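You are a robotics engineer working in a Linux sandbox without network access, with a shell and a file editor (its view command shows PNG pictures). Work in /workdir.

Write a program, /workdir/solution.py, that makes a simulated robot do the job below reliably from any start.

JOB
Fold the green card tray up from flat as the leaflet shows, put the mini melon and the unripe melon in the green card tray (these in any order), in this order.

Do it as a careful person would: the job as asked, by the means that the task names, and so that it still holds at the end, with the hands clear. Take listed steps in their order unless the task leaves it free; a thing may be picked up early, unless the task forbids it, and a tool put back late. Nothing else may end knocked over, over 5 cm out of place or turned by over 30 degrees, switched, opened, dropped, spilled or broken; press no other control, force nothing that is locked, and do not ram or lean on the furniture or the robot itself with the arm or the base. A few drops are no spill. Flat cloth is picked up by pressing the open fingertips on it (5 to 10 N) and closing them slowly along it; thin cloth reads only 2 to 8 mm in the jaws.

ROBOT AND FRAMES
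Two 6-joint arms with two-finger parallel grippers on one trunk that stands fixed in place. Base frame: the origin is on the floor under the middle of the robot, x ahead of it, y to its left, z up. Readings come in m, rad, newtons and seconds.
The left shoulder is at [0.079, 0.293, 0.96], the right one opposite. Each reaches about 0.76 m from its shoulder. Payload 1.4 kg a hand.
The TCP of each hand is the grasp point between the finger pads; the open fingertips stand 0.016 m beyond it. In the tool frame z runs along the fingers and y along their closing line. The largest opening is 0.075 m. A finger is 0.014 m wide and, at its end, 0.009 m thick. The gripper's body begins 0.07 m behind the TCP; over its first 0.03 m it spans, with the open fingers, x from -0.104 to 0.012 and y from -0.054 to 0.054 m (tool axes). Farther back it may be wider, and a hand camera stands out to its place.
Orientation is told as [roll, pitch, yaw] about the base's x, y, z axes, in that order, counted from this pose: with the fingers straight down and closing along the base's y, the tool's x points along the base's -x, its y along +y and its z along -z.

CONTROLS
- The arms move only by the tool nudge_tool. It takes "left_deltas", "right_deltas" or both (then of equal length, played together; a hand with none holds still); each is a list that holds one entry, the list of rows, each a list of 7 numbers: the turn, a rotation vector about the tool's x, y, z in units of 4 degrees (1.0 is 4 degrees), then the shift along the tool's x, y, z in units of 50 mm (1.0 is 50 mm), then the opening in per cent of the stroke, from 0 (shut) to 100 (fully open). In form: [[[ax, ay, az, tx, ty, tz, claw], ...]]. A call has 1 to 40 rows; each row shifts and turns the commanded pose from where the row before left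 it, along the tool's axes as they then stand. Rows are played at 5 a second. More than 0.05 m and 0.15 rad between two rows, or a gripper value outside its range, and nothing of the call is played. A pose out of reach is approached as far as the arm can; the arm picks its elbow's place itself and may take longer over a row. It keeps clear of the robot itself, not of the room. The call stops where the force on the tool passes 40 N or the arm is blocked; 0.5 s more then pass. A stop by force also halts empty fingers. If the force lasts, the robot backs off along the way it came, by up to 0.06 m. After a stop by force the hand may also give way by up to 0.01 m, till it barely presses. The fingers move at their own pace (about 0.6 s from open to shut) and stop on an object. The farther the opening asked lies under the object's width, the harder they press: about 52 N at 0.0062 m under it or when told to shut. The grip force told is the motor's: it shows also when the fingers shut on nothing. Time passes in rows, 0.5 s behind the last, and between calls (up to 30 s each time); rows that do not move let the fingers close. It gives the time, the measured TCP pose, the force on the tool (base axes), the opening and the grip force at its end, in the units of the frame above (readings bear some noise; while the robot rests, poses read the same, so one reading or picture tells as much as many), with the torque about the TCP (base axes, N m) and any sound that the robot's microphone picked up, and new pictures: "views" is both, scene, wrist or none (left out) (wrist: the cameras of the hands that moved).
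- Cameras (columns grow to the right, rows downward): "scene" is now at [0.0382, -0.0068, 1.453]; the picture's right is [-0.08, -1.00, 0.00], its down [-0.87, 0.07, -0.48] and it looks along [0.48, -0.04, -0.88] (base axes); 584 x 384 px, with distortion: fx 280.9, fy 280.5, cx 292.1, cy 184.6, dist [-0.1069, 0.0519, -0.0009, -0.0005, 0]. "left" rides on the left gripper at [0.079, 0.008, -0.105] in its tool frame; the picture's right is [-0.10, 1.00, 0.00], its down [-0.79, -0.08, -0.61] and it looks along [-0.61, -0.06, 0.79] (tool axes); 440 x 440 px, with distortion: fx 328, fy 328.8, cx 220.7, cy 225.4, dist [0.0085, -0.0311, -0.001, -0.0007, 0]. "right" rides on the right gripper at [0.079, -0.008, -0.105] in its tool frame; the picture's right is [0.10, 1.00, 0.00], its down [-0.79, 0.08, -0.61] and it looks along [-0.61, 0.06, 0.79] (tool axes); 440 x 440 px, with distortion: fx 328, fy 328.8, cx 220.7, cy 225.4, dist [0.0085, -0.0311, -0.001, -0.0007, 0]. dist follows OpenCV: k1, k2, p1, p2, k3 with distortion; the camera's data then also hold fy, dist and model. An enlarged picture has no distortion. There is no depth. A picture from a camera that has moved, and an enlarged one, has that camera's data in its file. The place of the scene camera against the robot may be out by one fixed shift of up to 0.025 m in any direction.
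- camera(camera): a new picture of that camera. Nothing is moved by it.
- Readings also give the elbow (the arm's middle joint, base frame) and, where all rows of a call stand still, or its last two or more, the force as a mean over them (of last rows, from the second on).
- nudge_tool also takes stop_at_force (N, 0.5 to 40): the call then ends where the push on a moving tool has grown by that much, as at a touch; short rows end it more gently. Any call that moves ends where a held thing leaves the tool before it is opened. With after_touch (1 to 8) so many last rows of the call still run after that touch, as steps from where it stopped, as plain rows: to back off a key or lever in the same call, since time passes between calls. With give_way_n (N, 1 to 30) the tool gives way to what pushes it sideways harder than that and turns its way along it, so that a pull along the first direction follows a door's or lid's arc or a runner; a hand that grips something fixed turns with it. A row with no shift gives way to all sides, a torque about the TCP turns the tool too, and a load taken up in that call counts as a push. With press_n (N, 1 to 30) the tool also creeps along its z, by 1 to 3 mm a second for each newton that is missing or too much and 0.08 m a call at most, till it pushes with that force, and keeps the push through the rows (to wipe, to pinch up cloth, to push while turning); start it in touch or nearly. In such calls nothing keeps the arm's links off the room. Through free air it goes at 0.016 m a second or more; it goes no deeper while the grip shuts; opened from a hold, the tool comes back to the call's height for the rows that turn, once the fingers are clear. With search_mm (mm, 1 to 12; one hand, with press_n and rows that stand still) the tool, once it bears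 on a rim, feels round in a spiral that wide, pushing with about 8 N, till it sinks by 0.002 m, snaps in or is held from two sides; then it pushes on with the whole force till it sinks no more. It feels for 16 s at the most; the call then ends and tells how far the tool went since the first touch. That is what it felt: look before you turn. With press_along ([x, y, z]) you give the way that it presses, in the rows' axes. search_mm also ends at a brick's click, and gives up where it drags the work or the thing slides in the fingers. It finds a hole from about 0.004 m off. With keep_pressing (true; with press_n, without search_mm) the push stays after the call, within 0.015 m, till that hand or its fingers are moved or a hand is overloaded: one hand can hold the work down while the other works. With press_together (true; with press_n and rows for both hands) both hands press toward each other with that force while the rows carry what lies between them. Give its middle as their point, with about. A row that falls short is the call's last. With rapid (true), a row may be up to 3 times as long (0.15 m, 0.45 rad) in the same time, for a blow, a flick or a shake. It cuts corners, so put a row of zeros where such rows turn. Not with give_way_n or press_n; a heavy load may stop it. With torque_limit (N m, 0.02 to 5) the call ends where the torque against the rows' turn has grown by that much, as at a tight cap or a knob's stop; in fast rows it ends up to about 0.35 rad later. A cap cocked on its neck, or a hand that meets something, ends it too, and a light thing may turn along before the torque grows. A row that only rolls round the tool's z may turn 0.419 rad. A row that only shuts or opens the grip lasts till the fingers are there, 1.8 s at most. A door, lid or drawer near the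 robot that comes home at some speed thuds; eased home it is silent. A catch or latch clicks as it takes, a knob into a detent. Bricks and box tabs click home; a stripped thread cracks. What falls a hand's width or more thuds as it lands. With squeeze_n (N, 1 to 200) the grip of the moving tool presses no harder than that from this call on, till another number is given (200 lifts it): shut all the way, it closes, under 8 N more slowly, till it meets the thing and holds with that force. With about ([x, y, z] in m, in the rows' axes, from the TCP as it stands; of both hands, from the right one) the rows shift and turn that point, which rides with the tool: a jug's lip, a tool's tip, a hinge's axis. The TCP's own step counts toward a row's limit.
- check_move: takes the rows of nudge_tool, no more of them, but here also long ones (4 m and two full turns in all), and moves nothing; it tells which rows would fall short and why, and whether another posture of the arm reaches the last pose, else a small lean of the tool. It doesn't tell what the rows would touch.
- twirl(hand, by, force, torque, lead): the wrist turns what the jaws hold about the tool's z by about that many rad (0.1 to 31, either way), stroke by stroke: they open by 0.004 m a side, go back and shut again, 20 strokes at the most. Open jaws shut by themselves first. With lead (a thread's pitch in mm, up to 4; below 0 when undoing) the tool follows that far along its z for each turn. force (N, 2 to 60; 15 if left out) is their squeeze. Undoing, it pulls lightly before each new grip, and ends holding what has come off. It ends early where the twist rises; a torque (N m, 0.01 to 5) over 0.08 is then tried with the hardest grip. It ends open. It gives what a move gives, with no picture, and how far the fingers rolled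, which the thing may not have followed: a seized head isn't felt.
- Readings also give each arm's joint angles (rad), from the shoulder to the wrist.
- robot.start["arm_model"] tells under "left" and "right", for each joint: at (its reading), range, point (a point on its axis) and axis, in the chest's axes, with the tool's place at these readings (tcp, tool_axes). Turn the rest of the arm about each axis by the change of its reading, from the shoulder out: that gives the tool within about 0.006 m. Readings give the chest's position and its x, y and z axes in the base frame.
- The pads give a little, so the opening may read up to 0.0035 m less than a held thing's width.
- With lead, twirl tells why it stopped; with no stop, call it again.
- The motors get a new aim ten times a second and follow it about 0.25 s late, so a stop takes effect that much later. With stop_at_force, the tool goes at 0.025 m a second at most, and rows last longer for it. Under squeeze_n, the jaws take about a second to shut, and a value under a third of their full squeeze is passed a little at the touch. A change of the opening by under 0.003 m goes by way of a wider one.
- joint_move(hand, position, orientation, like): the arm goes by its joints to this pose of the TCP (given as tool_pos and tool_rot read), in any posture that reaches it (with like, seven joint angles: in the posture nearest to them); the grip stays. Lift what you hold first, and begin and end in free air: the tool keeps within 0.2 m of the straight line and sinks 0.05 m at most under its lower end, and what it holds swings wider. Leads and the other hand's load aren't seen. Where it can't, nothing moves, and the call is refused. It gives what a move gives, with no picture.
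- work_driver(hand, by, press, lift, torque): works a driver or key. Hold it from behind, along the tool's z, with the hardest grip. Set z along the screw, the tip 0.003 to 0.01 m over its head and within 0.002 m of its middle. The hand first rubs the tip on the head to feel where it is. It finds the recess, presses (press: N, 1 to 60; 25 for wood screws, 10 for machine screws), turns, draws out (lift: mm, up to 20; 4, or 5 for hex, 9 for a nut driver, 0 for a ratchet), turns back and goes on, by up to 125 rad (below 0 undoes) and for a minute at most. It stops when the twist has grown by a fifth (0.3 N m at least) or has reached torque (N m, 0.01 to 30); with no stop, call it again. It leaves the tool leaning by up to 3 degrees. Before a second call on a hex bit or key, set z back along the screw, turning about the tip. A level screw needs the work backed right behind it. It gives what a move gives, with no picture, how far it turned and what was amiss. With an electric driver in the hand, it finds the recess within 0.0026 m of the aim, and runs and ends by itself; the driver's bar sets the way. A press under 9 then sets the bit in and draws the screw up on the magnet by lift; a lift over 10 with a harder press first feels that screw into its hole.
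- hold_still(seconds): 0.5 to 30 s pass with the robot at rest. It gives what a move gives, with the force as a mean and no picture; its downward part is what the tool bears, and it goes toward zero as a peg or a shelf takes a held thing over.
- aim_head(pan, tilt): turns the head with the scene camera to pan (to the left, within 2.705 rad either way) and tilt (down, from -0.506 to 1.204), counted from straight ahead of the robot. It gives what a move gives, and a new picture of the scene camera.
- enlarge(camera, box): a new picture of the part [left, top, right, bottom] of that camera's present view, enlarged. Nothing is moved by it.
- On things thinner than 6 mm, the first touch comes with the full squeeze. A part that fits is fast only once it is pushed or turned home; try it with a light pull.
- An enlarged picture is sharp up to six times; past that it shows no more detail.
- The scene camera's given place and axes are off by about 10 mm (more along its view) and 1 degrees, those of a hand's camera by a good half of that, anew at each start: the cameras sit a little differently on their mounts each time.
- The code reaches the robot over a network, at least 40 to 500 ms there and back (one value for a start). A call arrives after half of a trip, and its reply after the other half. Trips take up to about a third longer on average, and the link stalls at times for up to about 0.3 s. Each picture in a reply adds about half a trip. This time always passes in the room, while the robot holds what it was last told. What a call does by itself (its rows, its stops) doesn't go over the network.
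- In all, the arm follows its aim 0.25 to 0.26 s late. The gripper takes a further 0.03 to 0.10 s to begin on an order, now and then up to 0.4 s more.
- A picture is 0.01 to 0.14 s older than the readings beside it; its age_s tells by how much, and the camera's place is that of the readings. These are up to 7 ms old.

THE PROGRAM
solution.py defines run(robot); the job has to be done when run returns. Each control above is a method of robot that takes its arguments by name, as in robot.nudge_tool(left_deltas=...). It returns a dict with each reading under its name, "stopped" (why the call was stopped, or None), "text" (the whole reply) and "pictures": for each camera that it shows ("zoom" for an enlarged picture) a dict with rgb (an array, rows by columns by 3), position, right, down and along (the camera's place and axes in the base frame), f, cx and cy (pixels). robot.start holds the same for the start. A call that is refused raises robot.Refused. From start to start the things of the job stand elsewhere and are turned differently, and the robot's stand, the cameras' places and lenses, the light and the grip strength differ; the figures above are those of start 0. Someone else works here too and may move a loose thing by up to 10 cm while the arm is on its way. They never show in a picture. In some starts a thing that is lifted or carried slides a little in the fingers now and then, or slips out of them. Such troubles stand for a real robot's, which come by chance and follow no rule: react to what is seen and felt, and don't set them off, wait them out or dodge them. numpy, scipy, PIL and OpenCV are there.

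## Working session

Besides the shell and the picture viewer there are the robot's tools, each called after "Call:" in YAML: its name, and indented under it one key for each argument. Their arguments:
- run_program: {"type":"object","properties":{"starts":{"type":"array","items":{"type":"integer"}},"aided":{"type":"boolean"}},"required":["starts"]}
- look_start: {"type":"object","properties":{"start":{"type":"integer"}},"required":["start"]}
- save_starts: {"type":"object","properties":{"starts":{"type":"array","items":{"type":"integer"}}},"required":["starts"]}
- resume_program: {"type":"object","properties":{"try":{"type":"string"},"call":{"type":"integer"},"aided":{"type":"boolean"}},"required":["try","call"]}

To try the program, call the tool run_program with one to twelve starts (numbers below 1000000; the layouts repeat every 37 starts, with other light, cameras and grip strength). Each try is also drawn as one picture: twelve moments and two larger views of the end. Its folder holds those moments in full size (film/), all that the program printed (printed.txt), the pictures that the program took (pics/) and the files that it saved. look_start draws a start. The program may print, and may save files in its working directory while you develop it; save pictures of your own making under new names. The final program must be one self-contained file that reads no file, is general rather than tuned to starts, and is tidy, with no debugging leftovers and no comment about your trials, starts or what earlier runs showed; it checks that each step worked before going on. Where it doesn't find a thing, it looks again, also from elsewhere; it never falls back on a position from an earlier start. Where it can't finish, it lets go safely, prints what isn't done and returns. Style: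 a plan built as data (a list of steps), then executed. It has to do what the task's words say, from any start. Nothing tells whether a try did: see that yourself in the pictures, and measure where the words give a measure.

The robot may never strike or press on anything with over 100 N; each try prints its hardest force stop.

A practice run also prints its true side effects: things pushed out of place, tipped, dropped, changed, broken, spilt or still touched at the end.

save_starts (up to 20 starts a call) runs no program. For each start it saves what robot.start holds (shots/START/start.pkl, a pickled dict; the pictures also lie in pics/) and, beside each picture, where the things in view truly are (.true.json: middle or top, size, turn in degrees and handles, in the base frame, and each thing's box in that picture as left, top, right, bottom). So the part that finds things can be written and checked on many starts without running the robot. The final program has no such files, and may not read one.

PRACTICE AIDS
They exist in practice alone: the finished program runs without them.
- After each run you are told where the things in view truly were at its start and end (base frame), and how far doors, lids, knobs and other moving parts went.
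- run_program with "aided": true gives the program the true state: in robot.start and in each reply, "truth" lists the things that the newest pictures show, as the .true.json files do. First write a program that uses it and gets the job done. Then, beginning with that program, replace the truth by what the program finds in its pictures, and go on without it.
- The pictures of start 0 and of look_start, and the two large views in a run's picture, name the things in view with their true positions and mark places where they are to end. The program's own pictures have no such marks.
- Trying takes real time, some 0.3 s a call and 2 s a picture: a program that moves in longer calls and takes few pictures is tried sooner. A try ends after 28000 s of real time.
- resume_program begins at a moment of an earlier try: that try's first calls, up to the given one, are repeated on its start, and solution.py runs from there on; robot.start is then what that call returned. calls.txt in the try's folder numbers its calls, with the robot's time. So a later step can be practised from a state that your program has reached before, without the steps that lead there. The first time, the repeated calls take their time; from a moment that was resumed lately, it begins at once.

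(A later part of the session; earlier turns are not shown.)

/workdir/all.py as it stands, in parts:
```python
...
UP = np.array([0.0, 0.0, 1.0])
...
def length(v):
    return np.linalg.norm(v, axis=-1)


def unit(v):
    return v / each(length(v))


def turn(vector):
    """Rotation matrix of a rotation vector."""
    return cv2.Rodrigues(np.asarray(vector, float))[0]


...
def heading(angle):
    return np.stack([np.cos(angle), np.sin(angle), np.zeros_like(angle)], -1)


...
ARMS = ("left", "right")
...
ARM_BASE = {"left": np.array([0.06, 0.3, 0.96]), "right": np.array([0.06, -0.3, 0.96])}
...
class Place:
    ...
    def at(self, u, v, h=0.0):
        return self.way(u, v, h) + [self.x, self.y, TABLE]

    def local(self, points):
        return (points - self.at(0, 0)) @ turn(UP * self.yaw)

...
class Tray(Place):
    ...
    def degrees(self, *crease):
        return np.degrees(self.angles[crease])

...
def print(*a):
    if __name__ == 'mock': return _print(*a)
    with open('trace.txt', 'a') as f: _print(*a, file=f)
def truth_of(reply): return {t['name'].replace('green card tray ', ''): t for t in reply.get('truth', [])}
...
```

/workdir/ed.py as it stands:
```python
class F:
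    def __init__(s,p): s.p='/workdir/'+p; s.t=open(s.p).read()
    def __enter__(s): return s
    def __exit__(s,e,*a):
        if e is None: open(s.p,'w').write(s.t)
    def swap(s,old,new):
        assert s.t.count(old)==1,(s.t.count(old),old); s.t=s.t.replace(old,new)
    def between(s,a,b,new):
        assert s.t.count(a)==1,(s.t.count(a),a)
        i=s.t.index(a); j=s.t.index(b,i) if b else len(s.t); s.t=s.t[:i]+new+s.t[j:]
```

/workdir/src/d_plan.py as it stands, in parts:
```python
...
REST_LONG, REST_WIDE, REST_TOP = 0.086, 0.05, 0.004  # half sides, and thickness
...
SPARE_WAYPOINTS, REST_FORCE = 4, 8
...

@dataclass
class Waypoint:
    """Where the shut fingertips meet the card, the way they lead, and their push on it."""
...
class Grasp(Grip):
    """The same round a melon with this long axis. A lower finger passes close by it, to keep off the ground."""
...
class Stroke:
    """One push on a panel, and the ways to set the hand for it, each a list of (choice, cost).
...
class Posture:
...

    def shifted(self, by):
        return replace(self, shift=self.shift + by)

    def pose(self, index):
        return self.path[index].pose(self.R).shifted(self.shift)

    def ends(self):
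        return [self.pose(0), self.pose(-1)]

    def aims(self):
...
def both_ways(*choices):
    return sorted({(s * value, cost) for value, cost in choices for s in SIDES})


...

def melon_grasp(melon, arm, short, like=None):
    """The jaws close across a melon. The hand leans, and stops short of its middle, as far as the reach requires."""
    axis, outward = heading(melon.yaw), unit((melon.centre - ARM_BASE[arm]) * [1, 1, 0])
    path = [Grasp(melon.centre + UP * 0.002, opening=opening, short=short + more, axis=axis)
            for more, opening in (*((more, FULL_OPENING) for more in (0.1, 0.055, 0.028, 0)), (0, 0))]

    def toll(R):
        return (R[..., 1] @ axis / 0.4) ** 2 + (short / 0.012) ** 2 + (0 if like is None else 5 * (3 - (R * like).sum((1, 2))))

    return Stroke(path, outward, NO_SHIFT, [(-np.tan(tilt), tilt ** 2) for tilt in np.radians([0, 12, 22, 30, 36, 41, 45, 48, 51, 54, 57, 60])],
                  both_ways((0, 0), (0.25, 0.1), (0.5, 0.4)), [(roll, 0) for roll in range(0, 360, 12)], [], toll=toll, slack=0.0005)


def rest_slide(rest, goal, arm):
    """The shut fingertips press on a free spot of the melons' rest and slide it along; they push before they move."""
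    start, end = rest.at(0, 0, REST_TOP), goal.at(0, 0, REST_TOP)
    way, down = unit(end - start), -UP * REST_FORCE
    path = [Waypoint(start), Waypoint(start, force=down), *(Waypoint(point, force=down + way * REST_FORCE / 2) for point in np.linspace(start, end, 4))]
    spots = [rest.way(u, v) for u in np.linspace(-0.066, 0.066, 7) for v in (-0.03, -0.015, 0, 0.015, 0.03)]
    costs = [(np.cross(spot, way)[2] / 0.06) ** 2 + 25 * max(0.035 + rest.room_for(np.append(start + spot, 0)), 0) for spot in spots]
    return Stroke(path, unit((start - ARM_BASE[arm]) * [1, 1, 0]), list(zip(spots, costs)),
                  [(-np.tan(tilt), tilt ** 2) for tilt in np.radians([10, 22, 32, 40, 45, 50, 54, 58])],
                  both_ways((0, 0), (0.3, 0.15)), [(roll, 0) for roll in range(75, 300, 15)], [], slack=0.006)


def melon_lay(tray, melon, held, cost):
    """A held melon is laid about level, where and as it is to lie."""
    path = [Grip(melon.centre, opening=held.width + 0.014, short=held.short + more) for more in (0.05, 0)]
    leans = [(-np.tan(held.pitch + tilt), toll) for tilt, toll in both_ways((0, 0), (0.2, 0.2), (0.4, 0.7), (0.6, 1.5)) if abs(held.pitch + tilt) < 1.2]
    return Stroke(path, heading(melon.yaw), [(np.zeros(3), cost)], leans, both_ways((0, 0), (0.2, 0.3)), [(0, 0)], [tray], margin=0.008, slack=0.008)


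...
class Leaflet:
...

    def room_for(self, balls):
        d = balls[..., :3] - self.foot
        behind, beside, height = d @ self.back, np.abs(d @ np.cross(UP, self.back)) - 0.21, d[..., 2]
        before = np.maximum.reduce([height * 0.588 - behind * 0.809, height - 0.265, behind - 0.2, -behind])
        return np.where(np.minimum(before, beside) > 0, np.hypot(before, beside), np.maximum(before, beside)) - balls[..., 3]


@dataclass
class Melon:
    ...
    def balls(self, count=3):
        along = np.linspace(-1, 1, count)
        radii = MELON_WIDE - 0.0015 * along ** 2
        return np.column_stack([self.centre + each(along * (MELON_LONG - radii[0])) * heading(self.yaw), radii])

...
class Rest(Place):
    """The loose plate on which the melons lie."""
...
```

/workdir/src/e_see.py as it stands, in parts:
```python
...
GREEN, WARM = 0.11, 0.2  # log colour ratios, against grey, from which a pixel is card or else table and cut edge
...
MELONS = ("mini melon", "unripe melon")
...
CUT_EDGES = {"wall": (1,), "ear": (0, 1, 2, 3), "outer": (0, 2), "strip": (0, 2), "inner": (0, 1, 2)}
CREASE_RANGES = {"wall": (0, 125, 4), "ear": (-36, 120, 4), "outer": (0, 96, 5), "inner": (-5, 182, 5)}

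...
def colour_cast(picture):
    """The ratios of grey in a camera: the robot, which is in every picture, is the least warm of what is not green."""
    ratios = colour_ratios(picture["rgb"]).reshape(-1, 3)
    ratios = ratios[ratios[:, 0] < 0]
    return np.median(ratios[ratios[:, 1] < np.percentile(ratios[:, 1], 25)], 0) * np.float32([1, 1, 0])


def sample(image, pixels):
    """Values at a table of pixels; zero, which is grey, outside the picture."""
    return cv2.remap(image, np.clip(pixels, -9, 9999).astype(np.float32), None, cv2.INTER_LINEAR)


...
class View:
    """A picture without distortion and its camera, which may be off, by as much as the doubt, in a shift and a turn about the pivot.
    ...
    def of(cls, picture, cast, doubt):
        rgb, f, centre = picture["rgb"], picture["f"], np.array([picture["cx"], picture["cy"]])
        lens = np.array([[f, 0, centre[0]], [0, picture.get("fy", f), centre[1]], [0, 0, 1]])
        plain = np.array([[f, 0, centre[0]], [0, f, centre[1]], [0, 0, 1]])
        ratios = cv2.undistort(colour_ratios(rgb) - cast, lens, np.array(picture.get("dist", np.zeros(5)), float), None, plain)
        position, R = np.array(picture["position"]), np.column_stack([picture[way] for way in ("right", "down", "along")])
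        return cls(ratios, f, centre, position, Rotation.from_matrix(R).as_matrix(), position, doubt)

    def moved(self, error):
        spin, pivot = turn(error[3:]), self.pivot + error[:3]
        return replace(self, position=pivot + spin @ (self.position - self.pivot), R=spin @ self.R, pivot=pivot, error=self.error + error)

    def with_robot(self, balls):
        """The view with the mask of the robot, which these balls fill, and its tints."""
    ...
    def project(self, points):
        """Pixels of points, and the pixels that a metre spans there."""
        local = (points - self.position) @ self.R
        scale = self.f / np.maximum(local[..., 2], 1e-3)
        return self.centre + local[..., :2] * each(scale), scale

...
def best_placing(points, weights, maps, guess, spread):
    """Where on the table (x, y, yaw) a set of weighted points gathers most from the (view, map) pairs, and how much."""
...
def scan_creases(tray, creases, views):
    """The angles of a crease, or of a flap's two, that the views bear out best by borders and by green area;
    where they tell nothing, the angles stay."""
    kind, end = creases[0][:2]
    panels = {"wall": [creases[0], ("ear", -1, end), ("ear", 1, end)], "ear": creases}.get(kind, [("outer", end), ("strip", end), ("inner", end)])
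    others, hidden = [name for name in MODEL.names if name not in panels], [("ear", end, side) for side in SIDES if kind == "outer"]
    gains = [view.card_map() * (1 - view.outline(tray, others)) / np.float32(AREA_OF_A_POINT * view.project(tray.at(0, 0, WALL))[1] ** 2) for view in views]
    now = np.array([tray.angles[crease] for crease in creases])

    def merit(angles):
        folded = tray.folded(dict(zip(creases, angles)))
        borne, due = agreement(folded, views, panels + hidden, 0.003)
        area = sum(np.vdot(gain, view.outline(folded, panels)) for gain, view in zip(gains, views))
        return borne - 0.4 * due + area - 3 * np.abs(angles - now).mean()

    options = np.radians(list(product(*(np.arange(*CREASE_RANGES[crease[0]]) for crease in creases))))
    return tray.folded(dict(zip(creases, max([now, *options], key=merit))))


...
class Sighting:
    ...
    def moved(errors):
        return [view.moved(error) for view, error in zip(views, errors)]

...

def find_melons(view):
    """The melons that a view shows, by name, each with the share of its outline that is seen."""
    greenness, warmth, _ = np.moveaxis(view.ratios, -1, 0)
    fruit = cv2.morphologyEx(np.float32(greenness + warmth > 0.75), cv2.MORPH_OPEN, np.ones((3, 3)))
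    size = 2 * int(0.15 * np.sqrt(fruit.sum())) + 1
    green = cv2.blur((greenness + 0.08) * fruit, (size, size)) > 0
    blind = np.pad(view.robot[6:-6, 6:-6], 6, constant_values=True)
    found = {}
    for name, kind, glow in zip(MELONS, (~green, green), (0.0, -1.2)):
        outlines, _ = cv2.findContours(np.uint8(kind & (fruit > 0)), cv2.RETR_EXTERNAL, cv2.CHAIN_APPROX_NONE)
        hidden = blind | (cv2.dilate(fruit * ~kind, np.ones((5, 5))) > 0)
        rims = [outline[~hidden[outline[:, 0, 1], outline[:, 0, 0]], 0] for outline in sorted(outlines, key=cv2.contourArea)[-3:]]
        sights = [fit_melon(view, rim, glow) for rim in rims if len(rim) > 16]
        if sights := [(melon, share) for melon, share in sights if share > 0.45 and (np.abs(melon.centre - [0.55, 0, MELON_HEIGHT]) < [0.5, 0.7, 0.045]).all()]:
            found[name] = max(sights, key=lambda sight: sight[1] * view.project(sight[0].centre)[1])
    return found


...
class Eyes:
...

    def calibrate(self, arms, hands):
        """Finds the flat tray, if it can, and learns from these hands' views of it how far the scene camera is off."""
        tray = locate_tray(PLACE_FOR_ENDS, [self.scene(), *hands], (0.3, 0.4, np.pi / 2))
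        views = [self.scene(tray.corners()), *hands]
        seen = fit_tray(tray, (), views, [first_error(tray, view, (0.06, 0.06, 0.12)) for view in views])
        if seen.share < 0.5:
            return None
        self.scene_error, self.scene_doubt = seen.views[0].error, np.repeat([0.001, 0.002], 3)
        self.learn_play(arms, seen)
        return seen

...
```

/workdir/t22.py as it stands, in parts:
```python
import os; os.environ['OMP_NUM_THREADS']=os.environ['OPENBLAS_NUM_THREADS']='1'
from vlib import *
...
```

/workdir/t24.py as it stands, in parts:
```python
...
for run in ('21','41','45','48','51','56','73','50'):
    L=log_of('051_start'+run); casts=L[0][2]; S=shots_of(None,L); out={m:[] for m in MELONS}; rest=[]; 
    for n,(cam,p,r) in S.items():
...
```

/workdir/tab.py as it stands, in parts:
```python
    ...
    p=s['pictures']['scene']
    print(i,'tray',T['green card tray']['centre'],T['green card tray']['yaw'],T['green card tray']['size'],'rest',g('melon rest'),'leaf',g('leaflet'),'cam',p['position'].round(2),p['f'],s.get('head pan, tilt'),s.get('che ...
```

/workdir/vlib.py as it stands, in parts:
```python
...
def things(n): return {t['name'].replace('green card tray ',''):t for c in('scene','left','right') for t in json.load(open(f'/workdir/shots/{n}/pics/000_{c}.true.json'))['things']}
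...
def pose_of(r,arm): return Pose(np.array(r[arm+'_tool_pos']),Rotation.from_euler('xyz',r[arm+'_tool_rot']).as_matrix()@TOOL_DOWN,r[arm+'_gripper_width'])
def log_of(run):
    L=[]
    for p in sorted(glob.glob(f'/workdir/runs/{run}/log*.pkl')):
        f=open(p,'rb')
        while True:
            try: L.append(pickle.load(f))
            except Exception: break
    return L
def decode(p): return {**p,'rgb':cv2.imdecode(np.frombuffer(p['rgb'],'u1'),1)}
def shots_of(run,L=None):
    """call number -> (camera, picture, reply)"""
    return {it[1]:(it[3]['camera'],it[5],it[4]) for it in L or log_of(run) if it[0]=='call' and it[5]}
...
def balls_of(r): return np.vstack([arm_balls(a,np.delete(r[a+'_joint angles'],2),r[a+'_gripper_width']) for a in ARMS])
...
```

```bash
cd /workdir && python3 - <<'E'
from ed import F
with F('src/d_plan.py') as f:
    f.between("def rest_slide(", "def melon_lay(", '''def rest_slide(rest, shift, arm, like=None):
    """The shut fingertips press on a free spot of the melons' rest and slide it along."""
    start, way, down = rest.at(0, 0, REST_TOP), unit(shift), -UP * REST_FORCE
    path = [Waypoint(start), Waypoint(start, force=down), *(Waypoint(start + t * shift, force=down + way * REST_FORCE / 2) for t in (0, 0.5, 1))]
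    spots = [(rest.way(u, v), (np.cross(rest.way(u, v), way)[2] / 0.06) ** 2 + 25 * max(abs(u) - 0.045, abs(v) - 0.012, 0))
             for u in (-0.05, -0.025, 0, 0.025, 0.05) for v in (-0.028, -0.014, 0, 0.014, 0.028)]
    return Stroke(path, outward_from(arm, start), spots, [(-np.tan(tilt), tilt ** 2) for tilt in np.radians([15, 30, 40, 46, 52, 57])],
                  both_ways((0, 0), (0.3, 0.15)), [(roll, 0) for roll in range(80, 281, 20)], [], toll=partial(unlikeness, like), slack=0.006)


''')
    f.between("def melon_grasp(", "    path = [Grasp(", '''def outward_from(arm, point):
    return unit((point - ARM_BASE[arm]) * [1, 1, 0])


def unlikeness(like, R):
    """The cost of changing the tool's axes from those that it has, if any."""
    return 0 if like is None else 5 * (3 - (R * like).sum((1, 2)))


def melon_grasp(melon, arm, short, like=None):
    """The jaws close across a melon. The hand leans, and stops short of its middle, as far as the reach requires."""
    axis, outward = heading(melon.yaw), outward_from(arm, melon.centre)
''')
    f.swap("(short / 0.012) ** 2 + (0 if like is None else 5 * (3 - (R * like).sum((1, 2))))", "(R[..., 2, 1] / 0.7) ** 2 + (short / 0.012) ** 2 + unlikeness(like, R)")
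    f.between("    def room_for(self, balls):\n        \"\"\"As if it reached", "@dataclass\nclass Ground", '''    def room_for(self, balls):
        return (np.abs(self.local(balls[..., :3])) - [REST_LONG, REST_WIDE, REST_TOP]).max(-1) - balls[..., 3]

    def bears(self, melon):
        return (np.abs(self.local(melon.centre)[:2]) < [REST_LONG, REST_WIDE]).all()


''')
    f.swap('''    def room_for(self, balls):
        return np.min([length(balls[..., :3] - own[:3])''', '''    def shifted(self, by):
        return replace(self, centre=self.centre + by)

    def beyond_reach(self):
        """How much too far it is for an upright, deep grip; one that points at the arm may be farther."""
        return min(length((self.centre - ARM_BASE[arm])[:2]) - 0.64 - 0.035 * (outward_from(arm, self.centre) @ heading(self.yaw)) ** 2 for arm in ARMS)

    def room_for(self, balls):
        return np.min([length(balls[..., :3] - own[:3])''')
with F('src/e_see.py') as f:
    f.swap('CREASE_RANGES = {"wall": (0, 125, 4), "ear": (-36, 120, 4), "outer": (0, 96, 5), "inner": (-5, 182, 5)}',
           'CREASE_RANGES = {"wall": (0, 97, 4), "ear": (-36, 105, 4), "outer": (0, 71, 5), "inner": (-5, 126, 5)}  # at rest, but for a closed end')
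    f.swap('''    options = np.radians(list(product(*(np.arange(*CREASE_RANGES[crease[0]]) for crease in creases))))
''','''    options = np.radians([*product(*(np.arange(*CREASE_RANGES[crease[0]]) for crease in creases)), *[(90, 180)] * (kind == "outer")])
''')
    f.between("def find_melons(view):", "    blind = np.pad(", '''def fruit_map(view):
    greenness, warmth, _ = np.moveaxis(view.ratios, -1, 0)
    return cv2.morphologyEx(np.float32(greenness + warmth > 0.75), cv2.MORPH_OPEN, np.ones((3, 3)))


def find_rest(views, guess, spread):
    """The melons' rest, if it is seen: a grey plate with table round it."""
    grid = np.array([(u, v, REST_TOP) for u in np.arange(-0.105, 0.106, 0.007) for v in np.arange(-0.07, 0.071, 0.007)])
    weights = np.where((np.abs(grid[:, :2]) < [REST_LONG, REST_WIDE]).all(1), 1.0, -1.0)
    maps = []
    for view in views:
        greenness, warmth = np.moveaxis(view.tints, -1, 0)
        grey, table = (np.abs(greenness) < GREEN) & (warmth < WARM) & ~view.robot, (greenness < 0) & (warmth > WARM)
        maps.append((view, np.where(fruit_map(view), 0.3, 1.0 * grey - table).astype(np.float32)))
    place, score = best_placing(grid, weights, maps, (guess.x, guess.y, guess.yaw), spread)
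    plain = sum(np.abs(sample(image, view.project(Rest(*place).at(0, 0) + grid[None] @ turn(UP * place[2]).T)[0])).sum() for view, image in maps)
    return Rest(*place) if score > 0.5 * max(plain, 300) else None


def unripe_map(view, fruit):
    """The part of the fruit that is the unripe melon: all that its green patches span, for its stripes and ends are yellow."""
    size = 2 * int(0.15 * np.sqrt(fruit.sum())) + 1
    green = (cv2.blur((view.ratios[..., 0] + 0.08) * fruit, (size, size)) > 0) & (fruit > 0)
    count, blobs = cv2.connectedComponents(np.uint8(fruit))
    spanned = np.zeros(fruit.shape, np.uint8)
    for blob in (blobs == label for label in range(1, count)):
        if (share := green[blob].mean()) > 0.08:
            hull = cv2.fillConvexPoly(np.zeros_like(spanned), cv2.convexHull(cv2.findNonZero(np.uint8(green & blob))), 1)
            spanned |= blob if hull[blob].mean() > 0.8 else hull
    return spanned > 0


def find_melons(view):
    """The melons that a view shows, by name, each with the share of its outline that is seen."""
    fruit = fruit_map(view)
    green = unripe_map(view, fruit)
''')
    f.swap("if (share := green[blob].mean()) > 0.08:", "if green[blob].mean() > 0.08:")
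E
cat > t26.py <<'E'
import os; os.environ['OMP_NUM_THREADS']=os.environ['OPENBLAS_NUM_THREADS']='1'
from vlib import *
def one(run):
    L=log_of('051_start'+run); casts=L[0][2]; S=shots_of(None,L); serr=next(it for it in L if it[0]=='calibrate')[2]; mounts=next(it for it in L if it[0]=='sight')[8]
    out=[]; R=[]; TT={}; miss=[]; good=0
    for n,(cam,p,r) in S.items():
        T=truth_of(r); TT.update(T)
        if not any(m in T for m in MELONS) or (n>25 and n<440) or n>700: continue
        v=View.of(decode(p),casts[cam],np.repeat([.001,.002] if cam=='scene' else [.006,.02],3))
        if cam=='scene': v=v.moved(serr)
        else: v=replace(v,position=v.position+pose_of(r,cam).R@mounts[cam])
        v=v.with_robot(balls_of(r)); F=find_melons(v)
        for m in MELONS:
            if m in F and m in TT:
                d=length(F[m][0].centre-TT[m]['centre'])
                if d>.045: out.append(f'{n}{cam[0]} WRONG {m[0]} {d*1e3:.0f}')
                else: good+=1
            elif m in T: miss.append(f'{n}{cam[0]}{m[0]}')
        if 'melon rest' in T:
            t=T['melon rest']; true=Rest(*t['centre'][:2],np.radians(t['yaw']+90)); g=find_rest([v],true.shifted([.02,-.02],.2),(.06,.06,.5))
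            ms=[F[m][0].centre-TT[m]['centre'] for m in F if true.bears(F[m][0])]
            R.append(f"{n}{cam[0]} "+(f"{(g.x-true.x)*1e3:.0f},{(g.y-true.y)*1e3:.0f},{np.degrees(g.yaw-true.yaw):.0f}"+(f"/{np.mean(ms,0)[0]*1e3:.0f},{np.mean(ms,0)[1]*1e3:.0f}" if ms else '') if g else '-'))
    return f"{run} good {good} {out} miss {' '.join(miss[:25])}\n   rest {'  '.join(R[:22])}"
from multiprocessing import Pool
for s in Pool(2).imap(one,('21','41','45','48','51','56','73','50')): print(s)
E
python3 t26.py
```

```text
21 good 62 ['8l WRONG m 47'] miss 12lm 15ru 22su 25rm 25ru 441rm 441ru 444rm 444ru 445sm 445su 449rm 449ru 450sm 450su 456lm 456lu 457sm 457su 461lm 461lu 464lm 464lu 465sm 465su
   rest 449r -  450s -  620r 16,-2,-2/4,-1  622r 16,0,-2/15,3  624r 22,-9,-11/18,7  631r 36,13,-2/9,-1  632s -  633s 9,-7,-2/4,-4  634s -  645r 40,22,-15/10,-0  646s -  647s 9,-7,-4/4,-4  648s -  653l 40,-76,18/14,-8  655l 44,-87,19/10,-6  657l 18,0,10/15,-3  662l -  664l 44,-71,40/10,-6  666l 18,2,12/14,-3  671l 38,-73,21/13,-8  673l 44,-93,19/11,-6  675l 22,4,13/16,2
41 good 73 ['19r WRONG m 50', '548r WRONG m 341', '558r WRONG m 342'] miss 19ru 22sm 22su 25rm 25ru 442lm 442lu 446sm 446su 462rm 462ru 463sm 463su 473rm 473ru 474sm 474su 479rm 481rm 483rm 493lm 493lu 494rm 495su 499rm
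   rest 452r 11,-2,3/9,6  454r 13,-4,4/11,9  456r 20,-9,0/4,7  462r -  463s -  473r -  474s -  479r 62,-36,47/13,6  481r 20,9,9/11,6  483r 20,13,11/10,8  499r 22,4,9/13,8  501r 62,-47,25/15,9  503r 16,2,4/13,2  517r 24,29,22/2,1  524r 18,-2,10/14,8  526r 16,4,6/12,7  528r 16,7,8/21,6  534r 20,-9,11/14,8  536r 13,7,8/12,9  538r 13,9,7/7,8  544r 16,-2,10/18,9  546r 20,-11,12/13,8
45 good 52 ['10l WRONG u 48', '12l WRONG u 52'] miss 8lm 8lu 19rm 19ru 22sm 22su 25lm 25lu 442ru 443su 447rm 447ru 451rm 451ru 452su 457lm 457lu 458su 466lm 466lu 468su 471su 478rm 478ru 479sm
   rest 8l -  10l 13,-31,6/2,-26  12l 4,-38,3/-3,-31  15r 9,2,-2/3,2  17r 11,7,2/5,7  21s 0,-2,-2/2,-3  22s -  23s 0,-2,-2/2,-3  457l -  458s 0,-4,-2/3,-4  466l -  467s 2,-2,0/3,-2  468s 0,-4,-2/2,-4  470l 2,-38,-2/-1,-15  489s 2,-4,-2/1,-3  490s 2,-7,-1/1,-4  493r -  494s 0,-4,-2/2,-4  495s 2,-2,-1/1,-3  496s 2,-4,0/2,-4  500r -  503r -
48 good 50 ['8l WRONG m 74', '10l WRONG m 87', '10l WRONG u 88', '12l WRONG m 112', '12l WRONG u 98', '15r WRONG m 47', '453l WRONG u 53', '457l WRONG m 62', '457l WRONG u 56', '479l WRONG m 88', '534l WRONG m 128', '536l WRONG m 154', '538l WRONG u 50', '555l WRONG m 125', '557l WRONG m 121', '559l WRONG u 51', '577l WRONG m 129', '579l WRONG m 166', '581l WRONG u 50', '599l WRONG m 125', '601l WRONG m 157', '603l WRONG u 50', '621l WRONG m 126', '623l WRONG m 159', '625l WRONG u 49'] miss 8lu 19rm 19ru 22sm 22su 25rm 25ru 445lm 445lu 446sm 446su 453lm 458sm 458su 461lm 461lu 462sm 462su 466lm 466lu 469lm 469lu 471lm 471lu 476lm
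   rest 486r 0,-7,-6/-3,-10  488r 2,-7,-4/-3,-13  490r 0,-9,-4/-4,-15  514r 0,9,-2/-6,-5  516r 38,13,-5/-6,-9  518r 38,16,-2/-5,-10
51 good 68 ['19r WRONG m 68'] miss 19ru 22sm 22su 25rm 25ru 442rm 442ru 445ru 449ru 460rm 460ru 463rm 463ru 466ru 477rm 477ru 480rm 480ru 484rm 484ru 494rm 494ru 498rm 498ru 504lm
   rest 637r 16,7,0/14,10  639r -  641r -  654r 20,-4,-9/9,9  656r -  658r -  672l -2,7,33/2,1  679r -  681r -  683r -  689r -  690s -  700r -
56 good 48 [] miss 8lm 8lu 22sm 22su 25lm 25lu 442ru 443sm 443su 447sm 454rm 458ru 459sm 459su 462rm 463sm 463su 467rm 467ru 470rm 470ru 472rm 472ru 474rm 474ru
   rest 8l -  10l 11,-13,3/12,-13  12l -7,0,2/-10,3  15r 33,18,0/19,12  17r 27,29,0/15,24  21s 9,4,2/6,3  22s -  23s 9,2,2/6,3  506r -  507s -  514l -  515s -  523l -  526l -  527s -  530l -  531s -  538l -  542l -  543s -  546l -  547s -
73 good 58 ['444l WRONG m 83', '446l WRONG m 58'] miss 8lu 22sm 25rm 25ru 441lu 444lu 446lu 448lm 448lu 451lu 453lu 458lu 461lu 462sm 462su 466lm 466lu 467sm 467su 475rm 475ru 476sm 476su 490sm 494lm
   rest 547r 4,-4,-1/-7,3  549r 20,2,-3/-5,3  551r 13,-9,-7/-4,1  557r -  558s -  575l 7,13,-4/8,-1  577l 2,11,-5/12,-2  579l -2,7,-5/16,-2
50 good 61 [] miss 8lm 21sm 22sm 23sm 25rm 25ru 441rm 445sm 445su 448rm 449sm 449su 458rm 458ru 462rm 463sm 463su 466rm 466ru 467sm 467su 471rm 471ru 474rm 474ru
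   rest 8l 2,20,9/-16,20  15r 18,-2,5/10,-8  17r 27,9,0/19,6  21s 9,-2,-2/9,1  22s 9,-2,-2/6,1  23s 9,-2,-2/10,1  606s 13,-2,-1/10,1  608r 20,-20,2/6,-6  610r 22,-27,3/8,-4  617l -  618r 29,-4,3/22,-5  619s -  620s 11,-2,0/10,1  622r 20,-20,2/7,-5  624r 22,-29,4/8,-5  631l -  632r 31,-4,3/22,-5  633s -  634s 11,-2,2/10,1  636r 22,-22,1/7,-6  638r 22,-27,3/8,-4  645l -
```

```bash
cd /workdir && python3 - <<'E'
from ed import F
with F('src/e_see.py') as f:
    f.between("def find_rest(", "def unripe_map(", '''def find_rest(view, guess, spread):
    """The melons' rest, if most of it is seen: a grey plate with table round it."""
    grid = np.array([(u, v, REST_TOP) for u in np.arange(-0.105, 0.106, 0.007) for v in np.arange(-0.07, 0.071, 0.007)])
    weights = np.where((np.abs(grid[:, :2]) < [REST_LONG, REST_WIDE]).all(1), 1.0, -1.0)
    greenness, warmth = np.moveaxis(view.tints, -1, 0)
    grey, table = (np.abs(greenness) < GREEN) & (warmth < WARM) & ~view.robot, (greenness < 0) & (warmth > WARM)
    shows = np.where(fruit_map(view), 0.7, 1.0 * grey - table).astype(np.float32)
    place, score = best_placing(grid, weights, [(view, shows)], (guess.x, guess.y, guess.yaw), spread)
    SCORE[0] = score / len(grid)
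    return Rest(*place) if score > 0.55 * len(grid) else None
SCORE = [0]


''')
E
cat > t26.py <<'E'
import os; os.environ['OMP_NUM_THREADS']=os.environ['OPENBLAS_NUM_THREADS']='1'
from vlib import *
def true_rest(n):
    T=things(n); a,b=(np.array(T[k]['centre']) for k in MELONS); return Rest(*((a+b)/2)[:2],np.arctan2(*(b-a)[1::-1]))
def test(v,true):
    g=find_rest(v,Rest(true.x+.02,true.y-.03,0),(.08,.08,np.pi/2))
    return f"{SCORE[0]:.2f} "+(f"{(g.x-true.x)*1e3:.0f},{(g.y-true.y)*1e3:.0f},{(np.degrees(g.yaw-true.yaw)+90)%180-90:.0f}" if g else '-')
def one(run):
    L=log_of('051_start'+run); casts=L[0][2]; S=shots_of(None,L); serr=next(it for it in L if it[0]=='calibrate')[2]; R=[]
    for n in [it[1] for it in L if it[0]=='melons' and it[1] in S and S[it[1]][0]=='scene'][:5]:
        cam,p,r=S[n]; v=View.of(decode(p),casts[cam],np.zeros(6)).moved(serr).with_robot(balls_of(r)); R.append(test(v,true_rest(int(run)%37)))
    return f"{run} "+' | '.join(R)
def st(n):
    s=start(n); p=s['pictures']['scene']; return f"{n}: "+test(View.of(p,colour_cast(p),np.zeros(6)).with_robot(balls_of(s)),true_rest(n))
from multiprocessing import Pool
for s in Pool(2).imap(one,('21','41','45','48','51','56','73','50','37','38','42','43')): print(s)
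print('  '.join(Pool(2).map(st,range(37))))
E
python3 t26.py
```

```text
21 0.71 7,-3,2 | 0.67 7,-3,1 | 0.42 - | 0.41 - | 0.42 -
41 0.74 9,3,1 | 0.72 9,3,1 | 0.57 13,3,2 | 0.55 13,3,4 | 0.55 18,6,2
45 0.46 - | 0.44 - | 0.61 0,-1,0 | 0.60 0,-1,0 | 0.62 2,-1,1
48 0.72 2,-3,0 | 0.71 2,-3,0 | 0.57 9,3,1 | 0.56 11,-3,2 | 0.56 0,-1,1
51 0.76 9,6,1 | 0.76 9,6,1 | 0.76 16,6,4 | 0.75 22,10,4 | 0.83 22,10,4
56 0.72 7,1,5 | 0.71 9,1,1 | 0.82 9,1,2 | 0.82 9,1,2 | 0.96 7,3,2
73 0.71 2,-3,1 | 0.66 2,-3,-1 | 0.41 - | 0.39 - | 0.23 -
50 0.48 - | 0.21 - | 0.20 - | 0.20 - | 0.20 -
37 0.64 4,-8,1
38 0.31 -
42 0.74 0,-8,-0
43 0.71 9,-1,-0
0: 0.55 -  1: 0.61 7,39,1  2: 0.71 36,-3,-1  3: 0.68 -27,-3,2  4: 0.69 -2,3,0  5: 0.75 -9,-10,1  6: 0.67 18,-1,-0  7: 0.74 31,-10,1  8: 0.54 -  9: 0.69 -20,30,0  10: 0.69 -7,-23,3  11: 0.78 29,1,1  12: 0.66 20,-6,3  13: 0.76 11,8,0  14: 0.59 7,-10,1  15: 0.68 11,-43,2  16: 0.66 9,12,2  17: 0.51 -  18: 0.70 0,34,-1  19: 0.70 -2,6,3  20: 0.70 0,-6,2  21: 0.64 -7,-30,3  22: 0.42 -  23: 0.73 -18,17,1  24: 0.59 -18,26,2  25: 0.60 -9,12,2  26: 0.66 -27,-19,1  27: 0.76 13,14,1  28: 0.77 16,19,2  29: 0.73 -13,-8,1  30: 0.72 -27,-3,1  31: 0.64 2,19,-0  32: 0.64 13,-12,0  33: 0.72 16,-28,1  34: 0.73 -4,1,1  35: 0.58 -2,-8,5  36: 0.70 22,-8,5
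```

```bash
cd /workdir && python3 - <<'E'
from ed import F
with F('src/e_see.py') as f:
    f.swap('''    greenness, warmth = np.moveaxis(view.tints, -1, 0)
    grey, table =''','''    greenness, warmth, _ = np.moveaxis(view.ratios, -1, 0)
    grey, table =''')
E
python3 t26.py
```

```text
21 0.71 7,-3,2 | 0.71 7,-3,2 | 0.85 4,-1,1 | 0.86 4,-1,1 | 0.86 4,-1,1
41 0.74 9,3,1 | 0.74 9,3,1 | 0.89 9,3,1 | 0.89 9,3,1 | 0.89 13,6,1
45 0.46 - | 0.44 - | 0.61 0,-1,0 | 0.60 0,-1,0 | 0.62 2,-1,1
48 0.72 2,-3,0 | 0.71 2,-3,0 | 0.80 2,-1,-1 | 0.80 0,-1,2 | 0.95 2,-1,0
51 0.76 9,6,1 | 0.77 9,6,1 | 0.76 16,6,4 | 0.76 22,10,4 | 0.89 22,10,4
56 0.72 7,1,5 | 0.71 9,1,1 | 0.82 9,1,2 | 0.82 9,1,2 | 0.98 7,3,2
73 0.71 2,-3,1 | 0.68 2,-3,-1 | 0.75 2,-3,0 | 0.75 2,-3,0 | 0.88 -2,-1,2
50 0.48 - | 0.21 - | 0.20 - | 0.20 - | 0.20 -
37 0.64 4,-8,1
38 0.31 -
42 0.74 0,-8,-0
43 0.71 9,-1,-0
0: 0.55 -  1: 0.59 4,39,2  2: 0.71 36,-3,-1  3: 0.68 -27,-3,2  4: 0.69 -2,3,0  5: 0.75 -9,-10,1  6: 0.67 18,-1,-0  7: 0.74 31,-10,1  8: 0.54 -  9: 0.69 -20,30,0  10: 0.69 -7,-23,3  11: 0.78 29,1,1  12: 0.66 20,-6,3  13: 0.76 11,8,0  14: 0.59 7,-10,1  15: 0.68 11,-43,2  16: 0.66 9,12,2  17: 0.51 -  18: 0.70 0,34,-1  19: 0.70 -2,6,3  20: 0.70 0,-6,2  21: 0.64 -7,-30,3  22: 0.42 -  23: 0.73 -18,17,1  24: 0.59 -18,26,2  25: 0.60 -9,12,2  26: 0.66 -27,-19,1  27: 0.76 13,14,1  28: 0.77 16,19,2  29: 0.73 -13,-8,1  30: 0.72 -27,-3,1  31: 0.64 2,19,-0  32: 0.60 13,-14,3  33: 0.72 16,-28,1  34: 0.73 -4,1,1  35: 0.58 -2,-8,5  36: 0.70 22,-8,5
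```

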